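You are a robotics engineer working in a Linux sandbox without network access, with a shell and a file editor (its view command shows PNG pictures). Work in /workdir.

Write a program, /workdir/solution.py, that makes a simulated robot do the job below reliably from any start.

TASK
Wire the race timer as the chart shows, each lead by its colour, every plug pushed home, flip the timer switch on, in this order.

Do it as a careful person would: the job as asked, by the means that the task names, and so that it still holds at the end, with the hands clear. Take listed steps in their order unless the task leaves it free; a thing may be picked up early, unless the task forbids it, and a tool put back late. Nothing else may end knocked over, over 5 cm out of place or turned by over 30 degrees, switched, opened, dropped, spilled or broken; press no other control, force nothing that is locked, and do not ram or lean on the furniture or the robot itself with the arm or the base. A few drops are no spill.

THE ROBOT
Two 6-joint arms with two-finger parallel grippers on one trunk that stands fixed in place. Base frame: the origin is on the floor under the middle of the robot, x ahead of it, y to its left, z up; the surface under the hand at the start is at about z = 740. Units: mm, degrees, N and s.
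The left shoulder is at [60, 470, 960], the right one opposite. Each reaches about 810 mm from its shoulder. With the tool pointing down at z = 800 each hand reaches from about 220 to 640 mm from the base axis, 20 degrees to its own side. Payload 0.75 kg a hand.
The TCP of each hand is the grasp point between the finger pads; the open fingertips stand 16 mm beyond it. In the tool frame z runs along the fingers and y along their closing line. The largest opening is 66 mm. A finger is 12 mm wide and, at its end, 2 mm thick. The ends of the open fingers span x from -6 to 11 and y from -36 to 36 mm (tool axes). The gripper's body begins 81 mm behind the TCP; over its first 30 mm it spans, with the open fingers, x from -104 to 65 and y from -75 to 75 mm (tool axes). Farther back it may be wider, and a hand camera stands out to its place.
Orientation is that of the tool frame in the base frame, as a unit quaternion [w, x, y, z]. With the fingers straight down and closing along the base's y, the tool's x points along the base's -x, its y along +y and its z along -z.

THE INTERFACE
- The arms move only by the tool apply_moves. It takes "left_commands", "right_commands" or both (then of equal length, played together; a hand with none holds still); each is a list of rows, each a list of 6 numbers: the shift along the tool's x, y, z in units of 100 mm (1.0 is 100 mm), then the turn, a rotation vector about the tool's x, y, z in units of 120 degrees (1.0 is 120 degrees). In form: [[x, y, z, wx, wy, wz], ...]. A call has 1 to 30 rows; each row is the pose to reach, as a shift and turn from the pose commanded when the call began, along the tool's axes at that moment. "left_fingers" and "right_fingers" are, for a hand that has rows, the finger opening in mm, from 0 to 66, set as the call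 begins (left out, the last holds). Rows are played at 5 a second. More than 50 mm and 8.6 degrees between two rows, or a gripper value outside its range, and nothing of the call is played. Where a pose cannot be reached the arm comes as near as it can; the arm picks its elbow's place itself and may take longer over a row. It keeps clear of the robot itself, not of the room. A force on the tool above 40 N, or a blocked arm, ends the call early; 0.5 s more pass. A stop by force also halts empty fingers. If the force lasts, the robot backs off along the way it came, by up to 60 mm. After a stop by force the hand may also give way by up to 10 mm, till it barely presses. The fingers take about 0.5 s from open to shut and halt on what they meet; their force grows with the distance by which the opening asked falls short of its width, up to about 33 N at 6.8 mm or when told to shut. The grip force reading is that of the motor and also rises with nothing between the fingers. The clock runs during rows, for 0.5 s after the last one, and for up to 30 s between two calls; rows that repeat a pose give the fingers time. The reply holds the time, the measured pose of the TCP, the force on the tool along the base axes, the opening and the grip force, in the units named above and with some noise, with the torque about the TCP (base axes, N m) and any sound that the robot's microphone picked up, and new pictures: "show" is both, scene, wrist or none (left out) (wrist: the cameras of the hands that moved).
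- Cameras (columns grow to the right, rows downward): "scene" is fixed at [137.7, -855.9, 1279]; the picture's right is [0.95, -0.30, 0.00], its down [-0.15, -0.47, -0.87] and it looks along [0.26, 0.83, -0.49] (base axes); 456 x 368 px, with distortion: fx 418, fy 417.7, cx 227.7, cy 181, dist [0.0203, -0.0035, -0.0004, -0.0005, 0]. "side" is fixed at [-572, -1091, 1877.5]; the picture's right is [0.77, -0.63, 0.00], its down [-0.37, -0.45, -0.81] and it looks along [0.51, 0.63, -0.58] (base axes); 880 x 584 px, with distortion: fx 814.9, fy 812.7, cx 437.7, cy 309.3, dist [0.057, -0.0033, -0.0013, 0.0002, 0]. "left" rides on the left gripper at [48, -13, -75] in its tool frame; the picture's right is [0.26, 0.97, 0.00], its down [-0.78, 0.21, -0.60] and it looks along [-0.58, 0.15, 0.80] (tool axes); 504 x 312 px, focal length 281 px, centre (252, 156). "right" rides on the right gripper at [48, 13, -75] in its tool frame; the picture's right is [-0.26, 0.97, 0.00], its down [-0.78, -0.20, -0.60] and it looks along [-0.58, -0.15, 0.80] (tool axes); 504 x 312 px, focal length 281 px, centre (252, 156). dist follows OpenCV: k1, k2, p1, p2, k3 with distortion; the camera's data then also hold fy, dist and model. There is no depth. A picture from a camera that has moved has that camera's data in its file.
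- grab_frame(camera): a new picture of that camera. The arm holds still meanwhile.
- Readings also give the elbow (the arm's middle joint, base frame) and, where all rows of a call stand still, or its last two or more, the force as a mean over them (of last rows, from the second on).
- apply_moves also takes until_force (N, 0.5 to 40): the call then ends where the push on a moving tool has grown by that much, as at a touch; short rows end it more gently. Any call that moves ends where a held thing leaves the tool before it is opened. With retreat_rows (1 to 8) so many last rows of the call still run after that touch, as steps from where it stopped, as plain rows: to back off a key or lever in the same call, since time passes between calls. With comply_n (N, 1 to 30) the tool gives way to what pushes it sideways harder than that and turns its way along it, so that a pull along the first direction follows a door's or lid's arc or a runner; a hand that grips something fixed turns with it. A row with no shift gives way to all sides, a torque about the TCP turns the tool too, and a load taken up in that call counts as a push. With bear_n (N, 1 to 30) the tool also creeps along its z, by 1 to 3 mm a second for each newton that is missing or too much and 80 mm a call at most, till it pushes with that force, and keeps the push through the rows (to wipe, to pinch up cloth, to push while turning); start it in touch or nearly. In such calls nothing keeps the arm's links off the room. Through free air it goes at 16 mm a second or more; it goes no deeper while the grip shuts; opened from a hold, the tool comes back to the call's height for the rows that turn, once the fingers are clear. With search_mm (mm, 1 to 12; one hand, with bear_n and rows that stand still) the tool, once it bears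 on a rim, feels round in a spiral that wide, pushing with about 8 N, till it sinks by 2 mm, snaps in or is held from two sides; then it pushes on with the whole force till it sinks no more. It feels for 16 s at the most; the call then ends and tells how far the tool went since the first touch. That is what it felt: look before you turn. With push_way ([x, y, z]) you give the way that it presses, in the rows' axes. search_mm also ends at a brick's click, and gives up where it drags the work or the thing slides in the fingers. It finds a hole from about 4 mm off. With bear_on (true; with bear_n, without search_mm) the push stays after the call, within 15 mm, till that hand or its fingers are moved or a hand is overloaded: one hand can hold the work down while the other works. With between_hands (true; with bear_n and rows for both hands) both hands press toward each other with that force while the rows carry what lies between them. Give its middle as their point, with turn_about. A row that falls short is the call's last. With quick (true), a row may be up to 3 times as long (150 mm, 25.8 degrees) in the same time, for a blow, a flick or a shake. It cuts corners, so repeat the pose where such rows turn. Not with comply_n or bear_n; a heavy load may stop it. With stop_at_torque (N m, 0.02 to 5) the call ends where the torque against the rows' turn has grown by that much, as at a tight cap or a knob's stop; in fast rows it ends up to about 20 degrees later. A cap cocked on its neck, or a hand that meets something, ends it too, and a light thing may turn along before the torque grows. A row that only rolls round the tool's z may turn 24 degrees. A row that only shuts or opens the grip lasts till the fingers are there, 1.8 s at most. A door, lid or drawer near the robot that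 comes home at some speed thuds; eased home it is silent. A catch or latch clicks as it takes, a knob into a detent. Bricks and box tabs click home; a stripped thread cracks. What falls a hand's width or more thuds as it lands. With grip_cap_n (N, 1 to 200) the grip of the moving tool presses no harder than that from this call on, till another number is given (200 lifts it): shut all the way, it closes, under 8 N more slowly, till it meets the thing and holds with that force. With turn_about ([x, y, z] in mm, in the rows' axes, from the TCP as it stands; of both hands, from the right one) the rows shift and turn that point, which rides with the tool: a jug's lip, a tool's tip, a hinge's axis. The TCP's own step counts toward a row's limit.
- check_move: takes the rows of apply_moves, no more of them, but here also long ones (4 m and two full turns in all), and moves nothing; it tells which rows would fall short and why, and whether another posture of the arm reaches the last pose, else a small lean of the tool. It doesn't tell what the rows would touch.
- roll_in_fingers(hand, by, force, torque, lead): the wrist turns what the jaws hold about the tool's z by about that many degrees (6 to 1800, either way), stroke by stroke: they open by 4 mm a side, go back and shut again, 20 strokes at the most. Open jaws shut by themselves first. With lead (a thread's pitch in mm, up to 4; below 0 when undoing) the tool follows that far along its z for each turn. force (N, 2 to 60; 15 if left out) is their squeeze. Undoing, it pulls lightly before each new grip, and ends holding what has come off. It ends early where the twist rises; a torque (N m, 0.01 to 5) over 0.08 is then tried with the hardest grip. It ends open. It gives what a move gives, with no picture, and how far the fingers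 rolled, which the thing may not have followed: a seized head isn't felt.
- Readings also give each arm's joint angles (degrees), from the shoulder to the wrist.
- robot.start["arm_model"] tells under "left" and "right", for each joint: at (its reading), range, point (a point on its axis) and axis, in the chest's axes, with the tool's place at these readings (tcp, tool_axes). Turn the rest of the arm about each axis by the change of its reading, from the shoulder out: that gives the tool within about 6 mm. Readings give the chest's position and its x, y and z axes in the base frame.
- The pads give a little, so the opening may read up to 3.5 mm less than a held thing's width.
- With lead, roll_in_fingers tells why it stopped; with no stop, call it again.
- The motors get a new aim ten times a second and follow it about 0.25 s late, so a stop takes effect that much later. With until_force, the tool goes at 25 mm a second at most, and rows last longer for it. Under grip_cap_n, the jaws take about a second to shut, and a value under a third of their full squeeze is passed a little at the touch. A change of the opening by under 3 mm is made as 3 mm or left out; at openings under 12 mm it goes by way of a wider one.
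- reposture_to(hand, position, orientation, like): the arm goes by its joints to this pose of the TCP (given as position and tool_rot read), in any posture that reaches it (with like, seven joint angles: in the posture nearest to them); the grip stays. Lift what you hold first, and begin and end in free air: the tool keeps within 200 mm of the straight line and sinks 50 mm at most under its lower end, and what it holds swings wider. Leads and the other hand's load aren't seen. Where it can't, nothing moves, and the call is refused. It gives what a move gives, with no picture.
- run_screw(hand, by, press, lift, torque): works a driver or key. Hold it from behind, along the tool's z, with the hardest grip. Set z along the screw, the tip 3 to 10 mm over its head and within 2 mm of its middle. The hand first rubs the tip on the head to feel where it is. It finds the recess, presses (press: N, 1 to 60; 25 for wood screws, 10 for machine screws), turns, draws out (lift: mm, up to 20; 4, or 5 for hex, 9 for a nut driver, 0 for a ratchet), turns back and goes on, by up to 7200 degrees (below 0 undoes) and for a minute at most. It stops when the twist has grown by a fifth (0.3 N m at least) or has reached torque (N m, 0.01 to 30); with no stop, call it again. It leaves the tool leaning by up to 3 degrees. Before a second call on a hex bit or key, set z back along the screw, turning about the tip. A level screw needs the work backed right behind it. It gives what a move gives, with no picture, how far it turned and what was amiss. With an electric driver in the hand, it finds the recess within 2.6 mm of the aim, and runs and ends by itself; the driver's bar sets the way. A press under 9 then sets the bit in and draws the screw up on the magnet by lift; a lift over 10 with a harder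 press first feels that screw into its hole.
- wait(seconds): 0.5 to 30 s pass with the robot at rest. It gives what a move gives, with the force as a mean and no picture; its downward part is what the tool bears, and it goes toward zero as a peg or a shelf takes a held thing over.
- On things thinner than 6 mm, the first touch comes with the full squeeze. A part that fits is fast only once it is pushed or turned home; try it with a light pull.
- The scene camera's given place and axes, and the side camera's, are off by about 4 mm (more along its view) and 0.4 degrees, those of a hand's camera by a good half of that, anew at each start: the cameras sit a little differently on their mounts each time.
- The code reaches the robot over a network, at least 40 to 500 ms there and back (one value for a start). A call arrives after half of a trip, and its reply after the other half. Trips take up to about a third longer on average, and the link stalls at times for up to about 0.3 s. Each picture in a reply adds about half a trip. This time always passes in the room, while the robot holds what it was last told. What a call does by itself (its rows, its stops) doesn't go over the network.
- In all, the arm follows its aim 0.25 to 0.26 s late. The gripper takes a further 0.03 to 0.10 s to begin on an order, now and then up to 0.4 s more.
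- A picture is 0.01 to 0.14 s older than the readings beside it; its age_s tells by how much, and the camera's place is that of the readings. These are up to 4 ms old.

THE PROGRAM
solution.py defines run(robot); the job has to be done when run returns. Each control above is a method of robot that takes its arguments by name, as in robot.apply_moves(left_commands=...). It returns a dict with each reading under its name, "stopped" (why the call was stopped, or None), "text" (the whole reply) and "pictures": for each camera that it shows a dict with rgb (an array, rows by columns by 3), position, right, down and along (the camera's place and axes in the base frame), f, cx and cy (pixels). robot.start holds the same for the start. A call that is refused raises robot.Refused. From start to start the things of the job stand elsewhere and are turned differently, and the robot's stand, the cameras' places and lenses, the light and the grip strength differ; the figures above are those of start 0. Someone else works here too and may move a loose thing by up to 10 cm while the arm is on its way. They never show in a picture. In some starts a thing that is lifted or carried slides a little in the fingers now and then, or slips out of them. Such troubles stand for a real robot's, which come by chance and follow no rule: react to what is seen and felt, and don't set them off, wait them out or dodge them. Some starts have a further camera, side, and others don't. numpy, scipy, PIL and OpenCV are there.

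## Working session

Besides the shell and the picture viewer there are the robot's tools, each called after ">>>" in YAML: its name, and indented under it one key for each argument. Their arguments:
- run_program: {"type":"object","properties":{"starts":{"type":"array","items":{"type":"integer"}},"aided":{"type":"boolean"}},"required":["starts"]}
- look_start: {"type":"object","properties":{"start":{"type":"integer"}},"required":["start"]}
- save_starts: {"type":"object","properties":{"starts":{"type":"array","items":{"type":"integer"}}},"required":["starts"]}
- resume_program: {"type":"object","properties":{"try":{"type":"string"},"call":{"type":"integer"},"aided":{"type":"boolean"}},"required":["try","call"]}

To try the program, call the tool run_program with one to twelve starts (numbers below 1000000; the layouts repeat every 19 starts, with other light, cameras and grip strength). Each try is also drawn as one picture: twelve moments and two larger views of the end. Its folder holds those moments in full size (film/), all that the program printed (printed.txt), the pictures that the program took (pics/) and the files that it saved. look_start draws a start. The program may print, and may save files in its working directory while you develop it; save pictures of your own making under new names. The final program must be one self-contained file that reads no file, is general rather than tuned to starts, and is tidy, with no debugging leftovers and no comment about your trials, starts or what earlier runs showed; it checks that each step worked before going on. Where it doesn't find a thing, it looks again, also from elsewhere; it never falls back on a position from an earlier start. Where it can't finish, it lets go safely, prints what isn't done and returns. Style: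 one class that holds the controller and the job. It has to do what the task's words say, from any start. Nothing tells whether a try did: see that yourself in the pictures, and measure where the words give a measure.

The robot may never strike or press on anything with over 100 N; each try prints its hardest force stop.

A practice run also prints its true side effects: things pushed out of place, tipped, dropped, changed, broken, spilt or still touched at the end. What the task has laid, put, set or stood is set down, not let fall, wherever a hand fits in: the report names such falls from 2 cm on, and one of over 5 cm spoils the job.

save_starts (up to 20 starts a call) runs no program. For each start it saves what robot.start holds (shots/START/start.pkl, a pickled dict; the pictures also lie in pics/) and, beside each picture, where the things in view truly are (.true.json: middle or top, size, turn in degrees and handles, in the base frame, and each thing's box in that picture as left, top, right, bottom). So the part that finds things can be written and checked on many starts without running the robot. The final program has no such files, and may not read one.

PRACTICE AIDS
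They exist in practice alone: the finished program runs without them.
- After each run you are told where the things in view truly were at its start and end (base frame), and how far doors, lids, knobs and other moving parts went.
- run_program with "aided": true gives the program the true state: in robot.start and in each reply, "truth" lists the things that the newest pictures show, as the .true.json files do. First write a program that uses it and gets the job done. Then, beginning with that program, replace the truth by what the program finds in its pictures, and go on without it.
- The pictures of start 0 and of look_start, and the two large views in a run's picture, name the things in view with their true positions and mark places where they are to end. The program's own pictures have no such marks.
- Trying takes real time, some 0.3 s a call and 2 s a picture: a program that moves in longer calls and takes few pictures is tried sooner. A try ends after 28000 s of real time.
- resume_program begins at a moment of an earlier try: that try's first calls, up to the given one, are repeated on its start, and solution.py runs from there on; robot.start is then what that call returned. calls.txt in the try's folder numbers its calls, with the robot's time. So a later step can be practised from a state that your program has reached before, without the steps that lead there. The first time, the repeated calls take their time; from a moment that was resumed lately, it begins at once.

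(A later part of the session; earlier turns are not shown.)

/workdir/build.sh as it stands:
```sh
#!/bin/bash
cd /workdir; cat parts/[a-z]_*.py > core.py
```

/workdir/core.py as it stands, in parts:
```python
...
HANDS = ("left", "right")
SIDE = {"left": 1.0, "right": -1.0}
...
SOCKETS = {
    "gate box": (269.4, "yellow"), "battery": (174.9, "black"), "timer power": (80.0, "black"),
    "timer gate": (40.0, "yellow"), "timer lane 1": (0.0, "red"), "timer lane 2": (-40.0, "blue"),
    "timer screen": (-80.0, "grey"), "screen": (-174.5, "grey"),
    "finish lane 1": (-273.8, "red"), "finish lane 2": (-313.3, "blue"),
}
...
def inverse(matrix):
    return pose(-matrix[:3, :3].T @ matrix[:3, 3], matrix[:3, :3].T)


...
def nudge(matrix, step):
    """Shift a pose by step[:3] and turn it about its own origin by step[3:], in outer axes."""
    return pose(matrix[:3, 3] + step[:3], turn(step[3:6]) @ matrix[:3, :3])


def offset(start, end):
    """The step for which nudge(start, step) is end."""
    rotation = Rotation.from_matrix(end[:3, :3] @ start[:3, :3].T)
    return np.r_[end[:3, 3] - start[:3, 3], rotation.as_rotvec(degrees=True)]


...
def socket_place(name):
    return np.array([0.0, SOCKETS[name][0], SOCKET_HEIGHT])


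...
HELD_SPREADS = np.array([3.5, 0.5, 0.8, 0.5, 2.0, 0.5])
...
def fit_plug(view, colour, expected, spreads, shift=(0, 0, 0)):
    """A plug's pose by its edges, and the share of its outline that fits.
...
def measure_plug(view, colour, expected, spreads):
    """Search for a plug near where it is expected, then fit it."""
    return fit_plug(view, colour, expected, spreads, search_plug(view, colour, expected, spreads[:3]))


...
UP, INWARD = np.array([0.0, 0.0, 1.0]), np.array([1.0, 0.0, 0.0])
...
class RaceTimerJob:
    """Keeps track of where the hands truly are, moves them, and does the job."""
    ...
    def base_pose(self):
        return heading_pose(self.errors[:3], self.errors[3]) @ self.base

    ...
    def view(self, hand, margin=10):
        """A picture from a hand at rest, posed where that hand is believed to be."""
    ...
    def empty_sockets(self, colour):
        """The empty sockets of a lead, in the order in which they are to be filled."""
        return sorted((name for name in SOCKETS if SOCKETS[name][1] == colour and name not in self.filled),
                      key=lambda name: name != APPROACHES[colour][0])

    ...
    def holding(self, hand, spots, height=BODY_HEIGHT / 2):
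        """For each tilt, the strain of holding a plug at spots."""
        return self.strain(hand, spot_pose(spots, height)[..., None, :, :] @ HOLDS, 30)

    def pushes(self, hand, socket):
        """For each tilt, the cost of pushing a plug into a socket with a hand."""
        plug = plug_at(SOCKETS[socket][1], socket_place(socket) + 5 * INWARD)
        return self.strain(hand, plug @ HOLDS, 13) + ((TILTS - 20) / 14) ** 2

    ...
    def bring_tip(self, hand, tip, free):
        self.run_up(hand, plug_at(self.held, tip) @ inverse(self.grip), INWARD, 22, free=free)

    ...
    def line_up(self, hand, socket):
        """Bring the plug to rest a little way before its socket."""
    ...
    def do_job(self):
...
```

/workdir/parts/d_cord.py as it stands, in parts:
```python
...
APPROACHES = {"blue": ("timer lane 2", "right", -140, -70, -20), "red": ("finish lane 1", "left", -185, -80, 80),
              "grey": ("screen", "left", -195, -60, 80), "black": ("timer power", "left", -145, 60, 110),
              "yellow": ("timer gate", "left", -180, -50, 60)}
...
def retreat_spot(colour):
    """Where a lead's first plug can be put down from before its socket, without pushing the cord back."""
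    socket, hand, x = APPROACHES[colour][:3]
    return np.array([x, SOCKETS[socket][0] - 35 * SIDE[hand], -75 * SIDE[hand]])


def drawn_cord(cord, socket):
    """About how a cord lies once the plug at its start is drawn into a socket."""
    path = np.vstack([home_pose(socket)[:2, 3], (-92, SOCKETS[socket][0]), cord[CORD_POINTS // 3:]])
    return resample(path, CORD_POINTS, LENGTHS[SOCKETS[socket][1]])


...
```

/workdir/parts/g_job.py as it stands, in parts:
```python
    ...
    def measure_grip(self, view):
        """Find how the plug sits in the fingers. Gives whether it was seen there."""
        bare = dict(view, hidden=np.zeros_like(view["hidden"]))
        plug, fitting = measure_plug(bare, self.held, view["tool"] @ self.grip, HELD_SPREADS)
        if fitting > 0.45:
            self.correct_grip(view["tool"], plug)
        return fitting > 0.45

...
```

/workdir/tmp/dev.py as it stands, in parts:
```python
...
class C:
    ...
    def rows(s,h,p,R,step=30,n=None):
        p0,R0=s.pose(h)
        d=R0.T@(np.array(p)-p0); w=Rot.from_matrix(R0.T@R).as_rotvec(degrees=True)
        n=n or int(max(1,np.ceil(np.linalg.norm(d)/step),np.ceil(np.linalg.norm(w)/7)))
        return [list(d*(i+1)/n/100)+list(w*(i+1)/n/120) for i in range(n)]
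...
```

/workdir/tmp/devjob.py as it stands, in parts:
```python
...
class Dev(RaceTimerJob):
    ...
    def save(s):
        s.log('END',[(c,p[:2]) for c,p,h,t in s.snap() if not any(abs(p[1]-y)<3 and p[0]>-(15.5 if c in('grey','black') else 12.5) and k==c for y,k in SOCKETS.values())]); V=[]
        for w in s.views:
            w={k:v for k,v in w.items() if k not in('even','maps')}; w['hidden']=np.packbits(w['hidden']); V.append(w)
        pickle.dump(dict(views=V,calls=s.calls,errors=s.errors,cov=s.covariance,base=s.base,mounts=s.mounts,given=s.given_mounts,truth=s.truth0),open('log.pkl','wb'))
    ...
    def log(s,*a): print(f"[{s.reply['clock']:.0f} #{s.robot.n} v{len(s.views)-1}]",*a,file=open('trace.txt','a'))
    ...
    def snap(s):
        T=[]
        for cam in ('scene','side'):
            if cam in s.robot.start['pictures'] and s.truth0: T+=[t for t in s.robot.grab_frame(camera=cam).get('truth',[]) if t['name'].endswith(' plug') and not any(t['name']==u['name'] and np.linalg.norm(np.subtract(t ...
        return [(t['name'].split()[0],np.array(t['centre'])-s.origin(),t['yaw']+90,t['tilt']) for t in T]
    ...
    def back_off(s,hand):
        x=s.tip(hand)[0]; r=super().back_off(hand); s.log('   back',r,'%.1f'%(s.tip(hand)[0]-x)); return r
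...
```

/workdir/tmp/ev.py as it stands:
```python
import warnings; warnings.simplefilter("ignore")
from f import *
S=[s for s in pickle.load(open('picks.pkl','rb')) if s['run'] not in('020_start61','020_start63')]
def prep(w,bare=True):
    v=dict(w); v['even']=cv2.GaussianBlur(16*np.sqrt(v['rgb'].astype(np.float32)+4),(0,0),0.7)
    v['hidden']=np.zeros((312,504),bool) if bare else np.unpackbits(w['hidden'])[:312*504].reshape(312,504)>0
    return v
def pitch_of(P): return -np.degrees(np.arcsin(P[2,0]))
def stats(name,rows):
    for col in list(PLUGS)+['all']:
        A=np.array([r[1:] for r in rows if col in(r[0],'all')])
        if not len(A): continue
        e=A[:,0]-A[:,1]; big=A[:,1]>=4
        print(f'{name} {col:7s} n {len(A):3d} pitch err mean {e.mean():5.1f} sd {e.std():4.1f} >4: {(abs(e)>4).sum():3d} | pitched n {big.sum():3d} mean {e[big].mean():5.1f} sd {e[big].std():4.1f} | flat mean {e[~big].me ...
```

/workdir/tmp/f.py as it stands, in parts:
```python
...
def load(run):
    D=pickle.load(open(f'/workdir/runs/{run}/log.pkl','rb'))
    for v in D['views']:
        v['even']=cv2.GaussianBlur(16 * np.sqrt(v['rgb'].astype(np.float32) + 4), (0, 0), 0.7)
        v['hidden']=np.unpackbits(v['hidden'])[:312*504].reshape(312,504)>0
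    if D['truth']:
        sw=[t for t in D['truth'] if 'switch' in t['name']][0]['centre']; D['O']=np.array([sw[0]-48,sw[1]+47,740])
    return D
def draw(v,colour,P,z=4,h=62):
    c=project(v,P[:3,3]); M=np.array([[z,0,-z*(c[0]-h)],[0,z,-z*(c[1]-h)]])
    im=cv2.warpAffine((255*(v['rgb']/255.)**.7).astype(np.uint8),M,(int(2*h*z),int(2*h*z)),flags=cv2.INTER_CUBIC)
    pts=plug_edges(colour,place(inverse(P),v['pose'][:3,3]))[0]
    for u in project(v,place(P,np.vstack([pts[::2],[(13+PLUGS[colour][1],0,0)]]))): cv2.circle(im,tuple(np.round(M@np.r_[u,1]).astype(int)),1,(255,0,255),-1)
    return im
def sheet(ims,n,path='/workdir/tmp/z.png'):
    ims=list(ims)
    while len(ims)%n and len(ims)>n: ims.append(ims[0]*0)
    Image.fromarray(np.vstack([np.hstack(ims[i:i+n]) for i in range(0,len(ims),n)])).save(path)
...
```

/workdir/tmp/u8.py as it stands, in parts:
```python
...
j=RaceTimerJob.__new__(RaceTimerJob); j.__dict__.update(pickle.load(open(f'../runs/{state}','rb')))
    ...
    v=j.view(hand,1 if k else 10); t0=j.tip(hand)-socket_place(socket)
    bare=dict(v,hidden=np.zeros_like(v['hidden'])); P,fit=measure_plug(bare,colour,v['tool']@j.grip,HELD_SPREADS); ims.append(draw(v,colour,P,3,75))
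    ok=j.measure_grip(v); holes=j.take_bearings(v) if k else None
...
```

```bash
cd /workdir; cat runs/038_start136/printed.txt | head; ls runs/038_start136/pics | grep png | tr '\n' ' ' | cut -c1-3000; grep -n "pick\|STEP" runs/039_start136/trace.txt | sed -n 17,30p | cut -c1-150; cat tmp/f.py
```

```text
Setback: the grey plug did not go home in the screen socket
Setback: the grey plug did not go home in the screen socket
Setback: the grey plug is not where it was seen
Not done: plug home in the timer screen socket, plug home in the screen socket, switch on
000_left.png 000_right.png 000_scene.png 000_side.png 002_left.png 005_right.png 007_left.png 010_left.png 012_left.png 015_left.png 017_left.png 020_left.png 022_left.png 024_left.png 027_left.png 031_right.png 034_right.png 036_right.png 039_right.png 041_right.png 044_right.png 046_right.png 048_right.png 051_right.png 055_left.png 057_left.png 060_left.png 062_left.png 068_left.png 085_left.png 087_left.png 090_left.png 092_left.png 095_left.png 1000_left.png 1002_left.png 1004_left.png 1006_left.png 1008_left.png 100_left.png 1010_left.png 1012_left.png 1015_right.png 1017_right.png 1019_right.png 1021_right.png 114_left.png 117_left.png 119_left.png 122_left.png 127_left.png 141_left.png 143_left.png 145_left.png 147_left.png 153_left.png 166_left.png 168_left.png 172_right.png 174_right.png 179_right.png 183_right.png 187_right.png 197_right.png 199_right.png 202_right.png 207_right.png 210_right.png 213_right.png 217_right.png 229_left.png 231_left.png 237_left.png 249_left.png 251_left.png 253_left.png 256_left.png 258_left.png 263_left.png 275_left.png 277_left.png 279_left.png 282_left.png 284_left.png 286_left.png 291_left.png 304_left.png 306_left.png 308_left.png 311_left.png 313_left.png 318_left.png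 331_left.png 333_left.png 335_left.png 337_left.png 340_left.png 345_left.png 358_left.png 360_left.png 362_left.png 364_left.png 366_left.png 371_left.png 384_left.png 386_left.png 388_left.png 390_left.png 393_left.png 398_left.png 412_right.png 415_left.png 417_left.png 420_right.png 422_right.png 427_right.png 430_right.png 435_right.png 446_left.png 448_left.png 450_left.png 455_left.png 459_left.png 463_left.png 473_left.png 475_left.png 481_left.png 492_left.png 494_left.png 497_right.png 499_right.png 505_right.png 508_right.png 510_right.png 512_right.png 514_right.png 518_right.png 527_right.png 530_right.png 532_right.png 537_right.png 556_right.png 560_left.png 562_left.png 565_right.png 567_right.png 572_right.png 575_right.png 577_right.png 579_right.png 581_right.png 585_right.png 595_right.png 599_right.png 618_right.png 620_right.png 622_right.png 624_right.png 626_right.png 630_left.png 632_left.png 634_left.png 636_left.png 639_right.png 641_right.png 643_right.png 646_left.png 648_left.png 650_left.png 652_left.png 654_left.png 656_left.png 661_left.png 664_left.png 669_left.png 678_left.png 680_left.png 682_left.png 684_left.png 686_left.png 691_left.png 694_left.png 698_left.png 708_left.png 710_left.png 712_left.png 718_left.png 721_right.png 723_right.png 725_right.png 727_right.png 730_left.png 732_left.png 734_left.png 737_right.png 739_right.png 741_right.png 744_left.png 746_left.png 748_left.png 751_left.png 754_right.png 757_left.png 759_left.png 764_left.png 771_left.png 775_left.png 785_left.png 788_right.png 790_right.png 792_right.png 794_right.png 797_left.png 799_left.png 801_left.png 804_right.png 806_right.png 808_right.png 811_left.png 813_left.png 815_left.png 817_left.png 820_right.png 823_left.
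56:[503 #297 v64] STEP 9 cpu 0.0  
57:[503 #297 v64]   pick red left t 14 lean 0 ->  timer lane 1 cost 1.2 q 0.96 crowd 0.2 [-202.7   56.4] 94
64:[549 #322 v69] STEP 10 cpu 0.3  
65:[549 #322 v69]   pick grey left t 14 lean 0 -> [-195.  -50.  -90.]  cost 5.7 q 0.87 crowd 0.0 [-169.1  534.7] 105
70:[604 #355 v74] STEP 11 cpu 0.5  
71:[604 #355 v74]   pick grey right t 14 lean 0 ->  screen cost 1.2 q 0.87 crowd 0.0 [-186.   -46.2] -94
78:[659 #384 v80] STEP 12 cpu 0.0  
79:[659 #384 v80]   pick grey right t 20 lean 0 ->  timer screen cost 0.0 q 0.82 crowd 0.0 [-211.2  -16.2] 123
86:[711 #410 v85] STEP 13 cpu 0.5  
87:[711 #410 v85]   pick black left t 20 lean 0 -> [-145.   70.  -90.] timer power cost 2.1 q 0.84 crowd 0.0 [180.2 544.1] 42
96:[780 #448 v91] STEP 14 cpu 0.0  
97:[780 #448 v91]   pick black left t 20 lean 0 ->  battery cost 0.0 q 0.97 crowd 0.0 [-153.1  271.7] 98
104:[827 #473 v96] STEP 15 cpu 0.9  
105:[827 #473 v96]   pick yellow right t 14 lean 0 -> [-195.   50.   90.]  cost 9.1 q 0.98 crowd 0.0 [ 182.1 -527.6] -4
import sys; sys.path.insert(0,'/workdir')
from core import *; import pickle, time
from PIL import Image
np.set_printoptions(precision=1,suppress=True,linewidth=200)
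def load(run):
    D=pickle.load(open(f'/workdir/runs/{run}/log.pkl','rb'))
    for v in D['views']:
        v['even']=cv2.GaussianBlur(16 * np.sqrt(v['rgb'].astype(np.float32) + 4), (0, 0), 0.7)
        v['hidden']=np.unpackbits(v['hidden'])[:312*504].reshape(312,504)>0
    if D['truth']:
        sw=[t for t in D['truth'] if 'switch' in t['name']][0]['centre']; D['O']=np.array([sw[0]-48,sw[1]+47,740])
    return D
def draw(v,colour,P,z=4,h=62):
    c=project(v,P[:3,3]); M=np.array([[z,0,-z*(c[0]-h)],[0,z,-z*(c[1]-h)]])
    im=cv2.warpAffine((255*(v['rgb']/255.)**.7).astype(np.uint8),M,(int(2*h*z),int(2*h*z)),flags=cv2.INTER_CUBIC)
    pts=plug_edges(colour,place(inverse(P),v['pose'][:3,3]))[0]
    for u in project(v,place(P,np.vstack([pts[::2],[(13+PLUGS[colour][1],0,0)]]))): cv2.circle(im,tuple(np.round(M@np.r_[u,1]).astype(int)),1,(255,0,255),-1)
    return im
def sheet(ims,n,path='/workdir/tmp/z.png'):
    ims=list(ims)
    while len(ims)%n and len(ims)>n: ims.append(ims[0]*0)
    Image.fromarray(np.vstack([np.hstack(ims[i:i+n]) for i in range(0,len(ims),n)])).save(path)
COL={'red':(255,0,0),'blue':(0,80,255),'yellow':(255,220,0),'black':(255,0,255),'grey':(0,255,0)}
def boxes(v,cam=None):
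    cam=v['pose'] if cam is None else cam
    im=(255*(v['rgb']/255.)**.7).astype(np.uint8); im[v['hidden']]//=2
    for u in project(v,np.vstack([box_edges(cam,4)[0]]+[socket_place(n) for n in SOCKETS]),cam):
        if abs(u).max()<1e3: cv2.circle(im,tuple(np.round(u).astype(int)),1,(255,0,255),-1)
    return im
```

```bash
cd /workdir/tmp; export OMP_NUM_THREADS=1 OPENBLAS_NUM_THREADS=1
python3 - <<'E'
s=open('u8.py').read()
s=s.replace("ims.append(draw(v,colour,P,3,75))","ims.append(draw(v,colour,P,3,75)); P2,f2=fit_plug(bare,colour,v['tool']@j.grip,HELD_SPREADS); print('   direct %.2f'%f2,offset(np.eye(4),inverse(v['tool']@j.grip)@P2)[[0,2,4]],'searched %.2f'%fit,offset(np.eye(4),inverse(v['tool']@j.grip)@P)[[0,2,4]])")
open('u8.py','w').write(s)
E
python3 u8.py 038_start136 039_start136/s11.pkl right grey screen 14 505,508,510,512,514,518,527,530,532,537 2>&1 | cut -c1-170; sed -n '395,470p' ../runs/038_start136/calls.txt | grep -n grab | tr '\n' ' ' | cut -c1-600
```

```text
   direct 0.41 [1.3 0.3 0. ] searched 0.51 [-4.8  0.   0.3]
505 read [290.2 -19.8 814.6] tip [-187.9  100.2   25.5] -> [-188.   105.    24.8] plugfit 0.51 grip [-4.8  0.   0.3] None 
   direct 0.55 [-0.1  0.1  0.1] searched 0.51 [ 8.5  0.7 -0.4]
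508 read [ 444.9 -148.2  790.6] tip [-16.6  -0.4   2.2] -> [-8.9 -0.4  4.7] plugfit 0.51 grip [ 3.6  0.7 -0. ] ['screen'] (np.int64(39), 81)
   direct 0.38 [ 0.3  0.2 -0. ] searched 0.51 [ 8.   0.6 -0.3]
510 read [ 435.8 -147.4  789.2] tip [-18.    0.3   2.8] -> [-10.    0.    4.4] plugfit 0.51 grip [11.6  1.3 -0.3] ['screen'] (np.int64(52), 72)
   direct 0.50 [0.6 0.  0.1] searched 0.50 [0.6 0.  0.1]
512 read [ 435.1 -147.2  789.5] tip [-10.8   0.3   4.5] -> [-10.2   0.3   4.5] plugfit 0.50 grip [12.3  1.3 -0.2] ['screen'] (np.int64(48), 70)
   direct 0.50 [ 1.8  0.2 -0.2] searched 0.53 [-4.2 -0.1 -0.2]
514 read [ 440.  -147.9  790.2] tip [-5.2 -0.7  5.1] -> [-9.4 -0.6  4.6] plugfit 0.53 grip [ 8.   1.2 -0.4] ['screen'] (np.int64(48), 75)
   direct 0.41 [-0.6  0.   0.2] searched 0.53 [-3.1 -0.1  0.2]
518 read [ 445.9 -147.7  789.2] tip [-3.6 -0.1  3.8] -> [-6.6 -0.2  3.3] plugfit 0.53 grip [ 4.9  1.1 -0.2] ['screen'] (np.int64(49), 76)
   direct 0.59 [-2.1  0.1 -0.1] searched 0.58 [-2.2  0.1 -0.1]
527 read [ 446.1 -147.   790.9] tip [-6.3  0.2  5. ] -> [-8.5  0.2  4.8] plugfit 0.58 grip [ 2.7  1.1 -0.3] ['screen'] (np.int64(51), 80)
   direct 0.49 [-0.3  0.2  0. ] searched 0.54 [ 8.8  0.6 -0.3]
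530 read [ 436.7 -146.5  789. ] tip [-17.9   0.9   2.6] -> [-9.4  1.   4.1] plugfit 0.54 grip [11.5  1.8 -0.6] ['screen'] (np.int64(43), 71)
   direct 0.32 [0.2 0.  0. ] searched 0.46 [-3.3 -0.2  0.3]
532 read [ 442.  -148.   789.1] tip [-4.2 -0.8  3.9] -> [-7.4 -0.8  3.4] plugfit 0.46 grip [ 8.2  1.6 -0.3] ['screen'] (np.int64(45), 71)
   direct 0.49 [0.1 0.1 0.1] searched 0.49 [0.1 0.1 0.1]
537 read [ 441.8 -146.4  789.2] tip [-7.7  0.6  3.3] -> [-7.6  0.6  3.4] plugfit 0.49 grip [ 8.3  1.7 -0.2] ['screen'] (np.int64(47), 69)
1:395 848.1 s grab_frame 3:397 853.1 s grab_frame 5:399 856.9 s grab_frame 10:404 864.4 s grab_frame 13:407 871.9 s grab_frame 17:411 879.4 s grab_frame 27:421 903.0 s grab_frame 29:423 907.0 s grab_frame 34:428 914.7 s grab_frame 45:439 944.6 s grab_frame 47:441 948.0 s grab_frame 50:444 955.9 s grab_frame 52:446 960.1 s grab_frame 57:451 967.8 s grab_frame 60:454 976.0 s grab_frame 62:456 979.6 s grab_frame 64:458 983.0 s grab_frame 66:460 986.5 s grab_frame 70:464 993.9 s grab_frame 
```

```bash
cd /workdir/tmp; export OMP_NUM_THREADS=1 OPENBLAS_NUM_THREADS=1
for t in 4 8 20; do echo T $t; python3 u8.py 038_start136 039_start136/s11.pkl right grey screen $t 505,508,510,512 2>&1 | grep direct| cut -c1-170; done; python3 - <<'E'
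from f import *
import json
for n in (499,505,508,510):
    d=json.load(open(f'../runs/038_start136/pics/{n}_right.json')); print(n,d['position'],d['along'])
ims=[np.array(Image.open(f'../runs/038_start136/pics/{n}_right.png').convert('RGB')) for n in (499,505,508,510)]
sheet(ims,2)
E
```

```text
T 4
   direct 0.37 [0.7 0.1 0. ] searched 0.47 [-6.  -0.1  0.2]
   direct 0.60 [ 0.  0. -0.] searched 0.61 [ 7.   0.6 -0.5]
   direct 0.43 [-0.2  0.1  0. ] searched 0.44 [ 6.7  0.3 -0. ]
   direct 0.47 [-0.3  0.1  0. ] searched 0.48 [ 7.   0.4 -0.5]
T 8
   direct 0.39 [1.  0.2 0. ] searched 0.45 [-5.6 -0.   0.5]
   direct 0.57 [-0.   0.1  0.1] searched 0.57 [ 7.7  0.5 -0.2]
   direct 0.49 [-1.1  0.1  0. ] searched 0.47 [ 7.1  0.4 -0.7]
   direct 0.47 [ 0.5  0.  -0. ] searched 0.47 [ 0.5  0.  -0. ]
T 20
   direct 0.38 [1.7 0.  0.1] searched 0.59 [-3.7  0.1  0.6]
   direct 0.62 [-0.2  0.1 -0.1] searched 0.51 [ 9.5  1.  -0.3]
   direct 0.43 [-0.   0.2 -0.1] searched 0.43 [ 1.8  0.3 -0.2]
   direct 0.46 [-0.   0.2 -0.1] searched 0.53 [-4.6  0.  -0.1]
499 [305.4, 50.2, 834.3] [-0.1873, -0.8032, -0.5655]
505 [307.9, 50.4, 868.7] [-0.2089, -0.8091, -0.5492]
508 [376.6, -132.6, 847.7] [0.7885, -0.1912, -0.5846]
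510 [368.3, -131.9, 847.3] [0.7803, -0.19, -0.5959]
```

View /workdir/tmp/z.png

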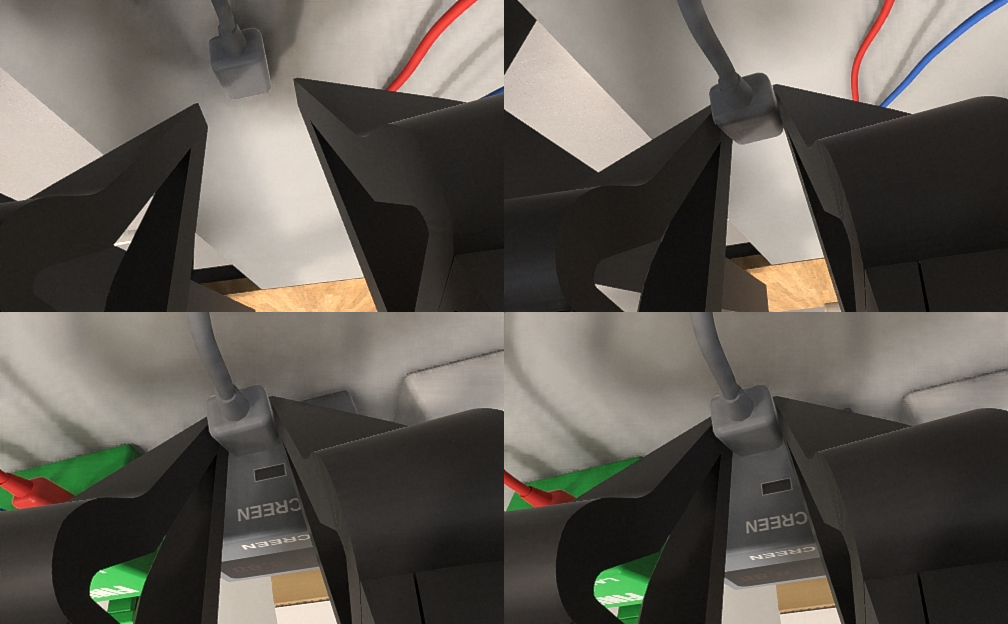

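```bash
cd /workdir/tmp; export OMP_NUM_THREADS=1 OPENBLAS_NUM_THREADS=1
cat > ev3.py <<'E'
from ev import *
n=0; rows=[]
for s in S:
    if len(s['views'])<4: continue
    col=s['colour']; grip=None
    for i,w in enumerate(s['views'][2:]):
        v=prep(w)
        if grip is None: grip=inverse(w['tool'])@w['held'][0]; continue
        E=v['tool']@grip
        a,fa=measure_plug(v,col,E,HELD_SPREADS); b,fb=fit_plug(v,col,E,HELD_SPREADS); n+=1
        xa,xb=[offset(np.eye(4),inverse(E)@P)[0] for P in (a,b)]
        rows.append((col,fa,fb))
        if abs(xa-xb)>1.2: print(s['run'],col,i,'searched %.2f x %.1f'%(fa,xa),'direct %.2f x %.1f'%(fb,xb),'true-x %.1f'%(w['true'][0]-E[0,3]-(PLUGS[col][1]-10)/2),'pitch',w['pitch'])
        P=a if fa>fb else b
        grip=grip@nudge(np.eye(4),offset(np.eye(4),inverse(E)@P)*(1,0,1,0,1,0))
print(n)
for c in PLUGS:
    A=np.array([r[1:] for r in rows if r[0]==c]); print(c,len(A),np.percentile(A[:,0],(0,2,10,50)).round(2).tolist(),np.percentile(A[:,1],(0,2,10,50)).round(2).tolist())
E
python3 ev3.py
```

```text
020_start62 grey 1 searched 0.66 x 3.3 direct 0.89 x 0.1 true-x -1.2 pitch 6
020_start62 grey 2 searched 0.66 x 3.3 direct 0.89 x 0.0 true-x -2.1 pitch 7
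020_start65 grey 1 searched 0.88 x -3.2 direct 0.69 x 0.2 true-x -2.8 pitch -1
028_start76 grey 1 searched 0.71 x 3.0 direct 0.75 x -0.1 true-x 1.8 pitch 4
028_start76 grey 2 searched 0.68 x 3.3 direct 0.76 x 0.4 true-x 1.4 pitch 4
028_start76 grey 3 searched 0.75 x 4.3 direct 0.81 x 0.7 true-x 1.3 pitch 3
028_start78 grey 1 searched 0.72 x -1.6 direct 0.82 x -0.0 true-x -0.6 pitch 4
028_start78 grey 2 searched 0.78 x -1.9 direct 0.84 x -0.1 true-x -0.6 pitch 4
028_start79 grey 1 searched 0.80 x -1.6 direct 0.83 x -0.2 true-x -0.7 pitch 7
028_start84 blue 13 searched 0.68 x -4.8 direct 0.62 x 0.7 true-x -9.1 pitch -58
028_start84 grey 1 searched 0.73 x 2.1 direct 0.85 x 0.2 true-x 0.1 pitch 2
028_start84 grey 2 searched 0.66 x 2.2 direct 0.89 x 0.3 true-x 0.1 pitch 3
028_start84 grey 3 searched 0.65 x 2.0 direct 0.85 x 0.2 true-x 0.2 pitch 3
028_start85 grey 2 searched 0.65 x 2.3 direct 0.88 x 0.1 true-x 0.3 pitch 4
028_start87 grey 1 searched 0.75 x -2.0 direct 0.79 x -0.4 true-x -1.5 pitch 8
029_start101 grey 1 searched 0.82 x 1.9 direct 0.70 x 0.1 true-x 1.8 pitch 3
029_start102 grey 1 searched 0.73 x -2.3 direct 0.73 x -0.5 true-x 0.3 pitch 4
029_start107 grey 1 searched 0.74 x -1.4 direct 0.84 x 0.4 true-x -1.1 pitch 6
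029_start107 grey 2 searched 0.77 x -4.0 direct 0.80 x -1.7 true-x -2.2 pitch 6
029_start107 grey 3 searched 0.76 x -5.0 direct 0.69 x -2.1 true-x -1.3 pitch 6
029_start107 grey 4 searched 0.84 x 2.9 direct 0.74 x 0.5 true-x 3.8 pitch 5
029_start107 grey 1 searched 0.83 x -2.3 direct 0.69 x -1.0 true-x -2.2 pitch 2
029_start90 grey 1 searched 0.91 x -2.7 direct 0.69 x 0.2 true-x -2.4 pitch 1
029_start91 grey 1 searched 0.64 x -1.9 direct 0.74 x 0.1 true-x -0.2 pitch 4
029_start91 grey 2 searched 0.62 x -2.2 direct 0.72 x 0.1 true-x -0.8 pitch 4
039_start125 grey 1 searched 0.91 x -2.0 direct 0.64 x 0.1 true-x -1.1 pitch 1
039_start136 grey 1 searched 0.89 x -2.0 direct 0.62 x -0.2 true-x -1.0 pitch 3
878
yellow 126 [0.71, 0.76, 0.79, 0.88] [0.71, 0.77, 0.8, 0.87]
red 227 [0.59, 0.71, 0.77, 0.86] [0.59, 0.71, 0.76, 0.87]
blue 243 [0.64, 0.71, 0.77, 0.88] [0.62, 0.71, 0.77, 0.88]
black 142 [0.5, 0.62, 0.7, 0.8] [0.48, 0.51, 0.68, 0.8]
grey 140 [0.62, 0.65, 0.73, 0.88] [0.62, 0.69, 0.74, 0.88]
```

```bash
cd /workdir; python3 - <<'E'
p='parts/g_job.py'; s=open(p).read()
old=s[s.index("        bare = dict(view, hidden=np.zeros_like"):s.index("        if fitting > 0.45:\n            self.correct_grip")]
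new='''        bare, expected = dict(view, hidden=np.zeros_like(view["hidden"])), view["tool"] @ self.grip
        plug, fitting = max((fit(bare, self.held, expected, HELD_SPREADS) for fit in (fit_plug, measure_plug)),
                            key=lambda found: found[1])
'''
s=s.replace(old,new)
open(p,'w').write(s)
p='parts/d_cord.py'; s=open(p).read()
old=s[s.index("    socket, hand, x = APPROACHES[colour][:3]\n"):s.index("def drawn_cord")]
new='''    socket, hand = APPROACHES[colour][:2]
    return np.array([-185, SOCKETS[socket][0] - 100 * SIDE[hand], -90 * SIDE[hand]])


'''
s=s.replace(old,new)
open(p,'w').write(s)
E
./build.sh; cd tmp; cat > rt.py <<'E'
from f import *
import glob
for run in ('039_start136','039_start126','039_start125','039_start127'):
    j=RaceTimerJob.__new__(RaceTimerJob); j.__dict__.update(pickle.load(open(f'../runs/{run}/s1.pkl','rb')))
    print(run,inverse(j.base_pose())[:2,3])
    for c in APPROACHES:
        s=APPROACHES[c][0]
        print('  ',c,retreat_spot(c),*[(h[0],j.pushes(h,s).min().round(1),j.holding(h,retreat_spot(c))) for h in HANDS if j.pushes(h,s).min()<30])
E
python3 rt.py
```

```text
039_start136 [487.4  29.7]
   blue [-185.   60.   90.] ('l', np.float64(0.4), array([0. , 0.1, 0.3, 0.4, 0.4])) ('r', np.float64(0.0), array([2. , 0.1, 0. , 0. , 0.7]))
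   red [-185.  -373.8  -90. ] ('r', np.float64(0.1), array([0. , 0. , 0. , 0.2, 0.6]))
   grey [-185.  -274.5  -90. ] ('r', np.float64(0.0), array([0. , 0. , 0.1, 0.3, 0.7]))
   black [-185.  -20.  -90.] ('l', np.float64(0.0), array([0. , 0. , 0. , 0.4, 0.7]))
   yellow [-185.  -60.  -90.] ('l', np.float64(0.0), array([0. , 0. , 0. , 0.1, 0.7]))
039_start126 [528.4 -68.9]
   blue [-185.   60.   90.] ('r', np.float64(0.0), array([0. , 0. , 0. , 0.2, 0.7]))
   red [-185.  -373.8  -90. ] ('r', np.float64(0.2), array([0.1, 0. , 0. , 0. , 0.1]))
   grey [-185.  -274.5  -90. ] ('r', np.float64(0.0), array([0. , 0. , 0. , 0. , 0.2]))
   black [-185.  -20.  -90.] ('l', np.float64(0.9), array([108.8,   1.6,   0.1,   0. ,   0.2])) ('r', np.float64(3.3), array([0. , 0. , 0.1, 0.2, 3.2]))
   yellow [-185.  -60.  -90.] ('r', np.float64(0.3), array([0. , 0. , 0.1, 0.2, 0.2]))
039_start125 [486.8  33.4]
   blue [-185.   60.   90.] ('l', np.float64(0.3), array([0.1, 0.2, 0.4, 0.6, 0.6])) ('r', np.float64(0.0), array([2.3, 0.1, 0. , 0. , 0.6]))
   red [-185.  -373.8  -90. ] ('r', np.float64(0.1), array([0. , 0. , 0. , 0. , 0.1]))
   grey [-185.  -274.5  -90. ] ('r', np.float64(0.0), array([0. , 0. , 0. , 0. , 0.1]))
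   black [-185.  -20.  -90.] ('l', np.float64(0.0), array([0. , 0. , 0. , 0.7, 1.1]))
   yellow [-185.  -60.  -90.] ('l', np.float64(0.0), array([0. , 0. , 0. , 0.3, 1.1]))Traceback (most recent call last):
  File "/workdir/tmp/rt.py", line 4, in <module>
    j=RaceTimerJob.__new__(RaceTimerJob); j.__dict__.update(pickle.load(open(f'../runs/{run}/s1.pkl','rb')))
                                                                        ~~~~^^^^^^^^^^^^^^^^^^^^^^^^^^^^^^
FileNotFoundError: [Errno 2] No such file or directory: '../runs/039_start127/s1.pkl'
```

```bash
cd /workdir; cat > solution.py <<'E'
import sys; sys.path.insert(0,'/workdir/tmp')
from devjob import *
class Forced(Dev):
    def insert(s,hand,socket):
        c=s.held; s.forced=getattr(s,'forced',{})
        if len(s.empty_sockets(c))==2 and s.forced.get(c,0)<(2 if c in('grey','yellow') else 1):
            s.forced[c]=s.forced.get(c,0)+1
            s.line_up(hand,socket); s.bring_tip(hand,socket_place(socket)-2*INWARD,False); s.back_off(hand)
            s.log('   FORCED',[(p[:2],round(h)) for k,p,h,t in s.snap() if k==c])
            raise RuntimeError('forced')
        super().insert(hand,socket)
def run(robot):
    j=Forced(robot); j.cap=4000
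    try: j.do_job()
    finally: j.save()
E
```

```text
(no output)
```

>>> run_program:
  starts: [136,126,127,84]
  aided: true

```text
start 136: the program ran to its end; ended at 1863 s after 1102 calls; force stops 0; side effects: none; picture: runs/044_start136/film.png
truly, at the start (base frame, mm): red lead middle [321.0, 150.0, 743.0]; red plug middle [287.0, 360.0, 746.0], turned 5.0 degrees; red plug middle [363.0, -58.0, 746.0], turned -169.0 degrees; black lead middle [263.0, -133.0, 743.0]; black plug middle [248.0, 3.0, 746.0], turned 6.0 degrees; black plug middle [278.0, -269.0, 746.0], turned -174.0 degrees; grey lead middle [354.0, 353.0, 743.0]; grey plug middle [387.0, 484.0, 746.0], turned -16.0 degrees; grey plug middle [320.0, 221.0, 746.0], turned 164.0 degrees; blue lead middle [313.0, -215.0, 743.0]; blue plug middle [326.0, -1.0, 746.0], turned -3.0 degrees; blue plug middle [300.0, -428.0, 746.0], turned 177.0 degrees; yellow lead middle [446.0, -89.0, 743.0]; yellow plug middle [442.0, 109.0, 746.0], turned 1.0 degrees; yellow plug middle [451.0, -288.0, 746.0], turned -179.0 degrees; timer switch middle [528.0, -12.0, 816.0], slid to 0.0 (shut 0.0, open 15.0)
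truly, at the end (base frame, mm): red lead middle [382.0, -98.0, 757.0]; red plug middle [469.0, -240.0, 780.0], turned -90.0 degrees; red plug middle [469.0, 35.0, 780.0], turned -90.0 degrees; black lead middle [399.0, 153.0, 761.0]; black plug middle [467.0, 210.0, 780.0], turned -90.0 degrees; black plug middle [467.0, 115.0, 780.0], turned -91.0 degrees; grey lead middle [397.0, -85.0, 763.0]; grey plug middle [466.0, -45.0, 780.0], turned -90.0 degrees; grey plug middle [466.0, -140.0, 781.0], turned -89.0 degrees; blue lead middle [382.0, -147.0, 757.0]; blue plug middle [469.0, -5.0, 780.0], turned -89.0 degrees; blue plug middle [469.0, -280.0, 780.0], turned -90.0 degrees; yellow lead middle [381.0, 196.0, 758.0]; yellow plug middle [469.0, 305.0, 780.0], turned -90.0 degrees; yellow plug middle [469.0, 75.0, 780.0], turned -91.0 degrees; timer switch middle [528.0, -28.0, 816.0], slid to 15.0 (shut 0.0, open 15.0)
truly, parts that move: timer switch slides from 0 (shut) to 15 (open) mm: 0 at the start, 0 to 15 on the way, 15 at the end
Setback: forced
Setback: forced
Setback: forced
Setback: the fingers shut to 0.0 mm on the grey plug
Setback: forced
Setback: forced
Setback: forced
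Setback: forced
MARK insp1 t 1817.0 call 1063
MARK switch t 1837.1 call 1084
All leads are plugged in and the timer is on.

start 126: the program ran to its end; ended at 2508 s after 1203 calls; force stops 0; side effects: none; picture: runs/044_start126/film.png
truly, at the start (base frame, mm): red lead middle [381.0, 126.0, 743.0]; red plug middle [426.0, 335.0, 746.0], turned -12.0 degrees; red plug middle [336.0, -83.0, 746.0], turned 168.0 degrees; black lead middle [372.0, -236.0, 743.0]; black plug middle [414.0, -105.0, 746.0], turned -18.0 degrees; black plug middle [330.0, -365.0, 746.0], turned 162.0 degrees; grey lead middle [456.0, 77.0, 745.0]; grey plug middle [435.0, 211.0, 746.0], turned 6.0 degrees; grey plug middle [492.0, -55.0, 748.0], turned -160.0 degrees; blue lead middle [452.0, -360.0, 743.0]; blue plug middle [498.0, -151.0, 746.0], turned -12.0 degrees; blue plug middle [406.0, -569.0, 746.0], turned 168.0 degrees; yellow lead middle [441.0, -157.0, 743.0]; yellow plug middle [486.0, 37.0, 746.0], turned -12.0 degrees; yellow plug middle [397.0, -351.0, 746.0], turned 167.0 degrees; timer switch middle [578.0, -112.0, 816.0], slid to 0.0 (shut 0.0, open 15.0)
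truly, at the end (base frame, mm): red lead middle [430.0, -198.0, 758.0]; red plug middle [519.0, -65.0, 780.0], turned -89.0 degrees; red plug middle [519.0, -340.0, 780.0], turned -90.0 degrees; black lead middle [447.0, 54.0, 761.0]; black plug middle [517.0, 15.0, 780.0], turned -90.0 degrees; black plug middle [517.0, 110.0, 780.0], turned -90.0 degrees; grey lead middle [445.0, -186.0, 763.0]; grey plug middle [516.0, -240.0, 780.0], turned -90.0 degrees; grey plug middle [516.0, -145.0, 780.0], turned -90.0 degrees; blue lead middle [432.0, -245.0, 756.0]; blue plug middle [519.0, -105.0, 780.0], turned -90.0 degrees; blue plug middle [519.0, -380.0, 780.0], turned -91.0 degrees; yellow lead middle [431.0, 95.0, 758.0]; yellow plug middle [519.0, -25.0, 780.0], turned -90.0 degrees; yellow plug middle [519.0, 205.0, 780.0], turned -90.0 degrees; timer switch middle [578.0, -128.0, 816.0], slid to 15.0 (shut 0.0, open 15.0)
truly, parts that move: timer switch slides from 0 (shut) to 15 (open) mm: 0 at the start, 0 to 15 on the way, 15 at the end
Setback: forced
Setback: forced
Setback: forced
Setback: forced
Setback: forced
Setback: the fingers came down on something at the yellow plug
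Setback: forced
Setback: forced
MARK insp1 t 2445.2 call 1164
MARK switch t 2474.2 call 1185
All leads are plugged in and the timer is on.

start 127: the program ran to its end; ended at 2211 s after 1059 calls; force stops 0; side effects: none; picture: runs/044_start127/film.png
truly, at the start (base frame, mm): red lead middle [393.0, 113.0, 744.0]; red plug middle [425.0, 325.0, 747.0], turned 1.0 degrees; red plug middle [357.0, -100.0, 746.0], turned 174.0 degrees; black lead middle [340.0, -188.0, 743.0]; black plug middle [296.0, -59.0, 746.0], turned 19.0 degrees; black plug middle [384.0, -317.0, 746.0], turned -161.0 degrees; grey lead middle [415.0, 267.0, 743.0]; grey plug middle [407.0, 403.0, 746.0], turned 3.0 degrees; grey plug middle [422.0, 131.0, 746.0], turned -177.0 degrees; blue lead middle [416.0, -165.0, 743.0]; blue plug middle [427.0, 48.0, 746.0], turned -3.0 degrees; blue plug middle [403.0, -379.0, 746.0], turned 177.0 degrees; yellow lead middle [368.0, 95.0, 744.0]; yellow plug middle [372.0, 278.0, 746.0], turned -23.0 degrees; yellow plug middle [416.0, -93.0, 746.0], turned -170.0 degrees; timer switch middle [528.0, -12.0, 816.0], slid to 0.0 (shut 0.0, open 15.0)
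truly, at the end (base frame, mm): red lead middle [382.0, -98.0, 757.0]; red plug middle [469.0, -240.0, 780.0], turned -90.0 degrees; red plug middle [469.0, 35.0, 780.0], turned -90.0 degrees; black lead middle [397.0, 155.0, 762.0]; black plug middle [467.0, 115.0, 780.0], turned -90.0 degrees; black plug middle [467.0, 210.0, 780.0], turned -90.0 degrees; grey lead middle [397.0, -85.0, 763.0]; grey plug middle [466.0, -45.0, 780.0], turned -90.0 degrees; grey plug middle [466.0, -140.0, 780.0], turned -89.0 degrees; blue lead middle [382.0, -147.0, 756.0]; blue plug middle [469.0, -280.0, 780.0], turned -90.0 degrees; blue plug middle [469.0, -5.0, 780.0], turned -89.0 degrees; yellow lead middle [381.0, 194.0, 757.0]; yellow plug middle [469.0, 305.0, 780.0], turned -90.0 degrees; yellow plug middle [469.0, 75.0, 780.0], turned -91.0 degrees; timer switch middle [528.0, -28.0, 816.0], slid to 15.0 (shut 0.0, open 15.0)
truly, parts that move: timer switch slides from 0 (shut) to 15 (open) mm: 0 at the start, 0 to 15 on the way, 15 at the end
Setback: the fingers came down on something at the red plug
Setback: forced
Setback: forced
Setback: forced
Setback: forced
Setback: forced
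Setback: forced
Setback: forced
MARK insp1 t 2150.6 call 1020
MARK switch t 2178.7 call 1041
All leads are plugged in and the timer is on.

start 84: the program ran to its end; ended at 1747 s after 1032 calls; force stops 0; side effects: none; picture: runs/044_start84/film.png
truly, at the start (base frame, mm): red lead middle [378.0, 340.0, 743.0]; red plug middle [403.0, 552.0, 746.0], turned -7.0 degrees; red plug middle [353.0, 127.0, 746.0], turned 173.0 degrees; black lead middle [297.0, -143.0, 743.0]; black plug middle [301.0, -6.0, 746.0], turned -2.0 degrees; black plug middle [293.0, -279.0, 746.0], turned 178.0 degrees; grey lead middle [413.0, 299.0, 743.0]; grey plug middle [397.0, 434.0, 746.0], turned 7.0 degrees; grey plug middle [429.0, 163.0, 746.0], turned -173.0 degrees; blue lead middle [363.0, -133.0, 743.0]; blue plug middle [313.0, 75.0, 746.0], turned 13.0 degrees; blue plug middle [412.0, -341.0, 746.0], turned -167.0 degrees; yellow lead middle [408.0, 69.0, 743.0]; yellow plug middle [394.0, 268.0, 746.0], turned 4.0 degrees; yellow plug middle [423.0, -129.0, 746.0], turned -176.0 degrees; timer switch middle [528.0, -12.0, 816.0], slid to 0.0 (shut 0.0, open 15.0)
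truly, at the end (base frame, mm): red lead middle [381.0, -98.0, 757.0]; red plug middle [469.0, 35.0, 780.0], turned -90.0 degrees; red plug middle [469.0, -240.0, 780.0], turned -90.0 degrees; black lead middle [397.0, 153.0, 763.0]; black plug middle [467.0, 210.0, 780.0], turned -90.0 degrees; black plug middle [467.0, 115.0, 780.0], turned -90.0 degrees; grey lead middle [397.0, -85.0, 763.0]; grey plug middle [466.0, -45.0, 780.0], turned -90.0 degrees; grey plug middle [466.0, -140.0, 780.0], turned -89.0 degrees; blue lead middle [382.0, -147.0, 756.0]; blue plug middle [469.0, -280.0, 780.0], turned -90.0 degrees; blue plug middle [469.0, -5.0, 780.0], turned -89.0 degrees; yellow lead middle [381.0, 194.0, 757.0]; yellow plug middle [469.0, 305.0, 780.0], turned -90.0 degrees; yellow plug middle [469.0, 75.0, 780.0], turned -90.0 degrees; timer switch middle [528.0, -28.0, 816.0], slid to 15.0 (shut 0.0, open 15.0)
truly, parts that move: timer switch slides from 0 (shut) to 15 (open) mm: 0 at the start, 0 to 15 on the way, 15 at the end
Setback: forced
Setback: forced
Setback: forced
Setback: forced
Setback: forced
Setback: forced
Setback: forced
MARK insp1 t 1701.3 call 993
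MARK switch t 1721.6 call 1014
All leads are plugged in and the timer is on.
```

```bash
cd /workdir; for r in 136 126 127 84; do echo == $r; grep -A2 "FORCED" runs/044_start$r/trace.txt | grep "put" | sed 's/.*put//; s/array//g' | tr -d '()' | tr -s ' ' | tr '\n' ';'; echo; echo -n "pitch: "; grep "held w" runs/044_start$r/trace.txt | sed -E 's/.*, (-?[0-9]+)\)$/\1/' | cut -c1-6| tr '\n' ' '; echo;  grep -c "  push" runs/044_start$r/trace.txt; grep "   push" runs/044_start$r/trace.txt | grep -v "S(" | cut -c1-150; grep -B1 "SETBACK the" runs/044_start$r/trace.txt | cut -c1-170; done
```

```text
== 136
 [[-185., 62.], 92, [-183., -362.], 268]; [[-205., 45.], 92, [-185., -378.], 264]; [[-228., -10.], 110, [-185., -275.], 268]; [[-185., -275.], 268, [-218., -9.], 106]; [[-183., -18.], -90, [-142., 249.], 74]; [[-189., 332.], 93, [-183., -63.], 267]; [[-190., 331.], 94, [-183., -64.], 266];
pitch: 89 91 90 91 89 88 90 89 90 90 90 89 90 89 91 90 91 88 90 89 90 90 89 89 90 89 90 90 
10
[971 #580 v107]   pick grey left t 8 lean 18 -> [-195.  -50.  -90.]  cost 10.4 q 0.94 crowd 0.0 [-228.7   -9.6] 111
[998 #591 v109]   SETBACK the fingers shut to 0.0 mm on the grey plug
== 126
 [[-148., -361.], -80, [-183., 63.], 94]; [[-192., -376.], 265, [-190., 46.], 88]; [[-188., -275.], 267, [-224., -8.], 102]; [[-188., -280.], 268, [-226., -13.], 103]; [[-184., -20.], -89, [-158., 250.], 86]; [[-185., -68.], 265, [-197., 325.], 88]; [[-185., -66.], 266, [-199., 327.], 88];
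pitch: 90 90 90 89 89 89 87 89 90 89 89 89 90 90 90 89 90 90 90 89 89 90 90 89 90 90 90 90 91 90 89 
10
[2039 #974 v173]   pick yellow left t 28 lean 0 -> [-195.  -30.  -90.]  cost 7.9 q 0.98 crowd 0.5 [180.7 467.1] -8
[2054 #979 v175]   SETBACK the fingers came down on something at the yellow plug
== 127
 [[-167., -363.], -81, [-180., 60.], 90]; [[-189., 48.], 86, [-190., -375.], 265]; [[-241., -13.], 114, [-188., -275.], 267]; [[-190., -275.], 267, [-235., -9.], 106]; [[-185., -20.], 270, [-175., 252.], 90]; [[-179., -62.], 266, [-169., 333.], 87]; [[-184., -62.], 266, [-170., 333.], 87];
pitch: 90 90 90 89 90 89 89 90 91 90 91 89 90 90 90 91 90 89 89 90 88 90 89 89 90 90 
10
[196 #98 v32]   pick red left t 28 lean 0 -> [205. 550.   0.]  cost 9.7 q 0.97 crowd 0.6 [-121.4 -131.6] -94
[213 #103 v34]   SETBACK the fingers came down on something at the red plug
== 84
 [[-182., 62.], 92, [-161., -363.], -86]; [[-190., -379.], 264, [-189., 45.], 88]; [[-238., -17.], 113, [-186., -280.], 267]; [[-185., -276.], 268, [-226., -10.], 108]; [[-180., 252.], 89, [-185., -20.], -89]; [[-180., -62.], 265, [-204., 330.], 93]; [[-185., -63.], 266, [-205., 330.], 93];
pitch: 90 88 90 90 90 89 89 90 90 89 90 90 90 91 90 91 90 88 89 90 90 90 88 89 89 89 
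10
```

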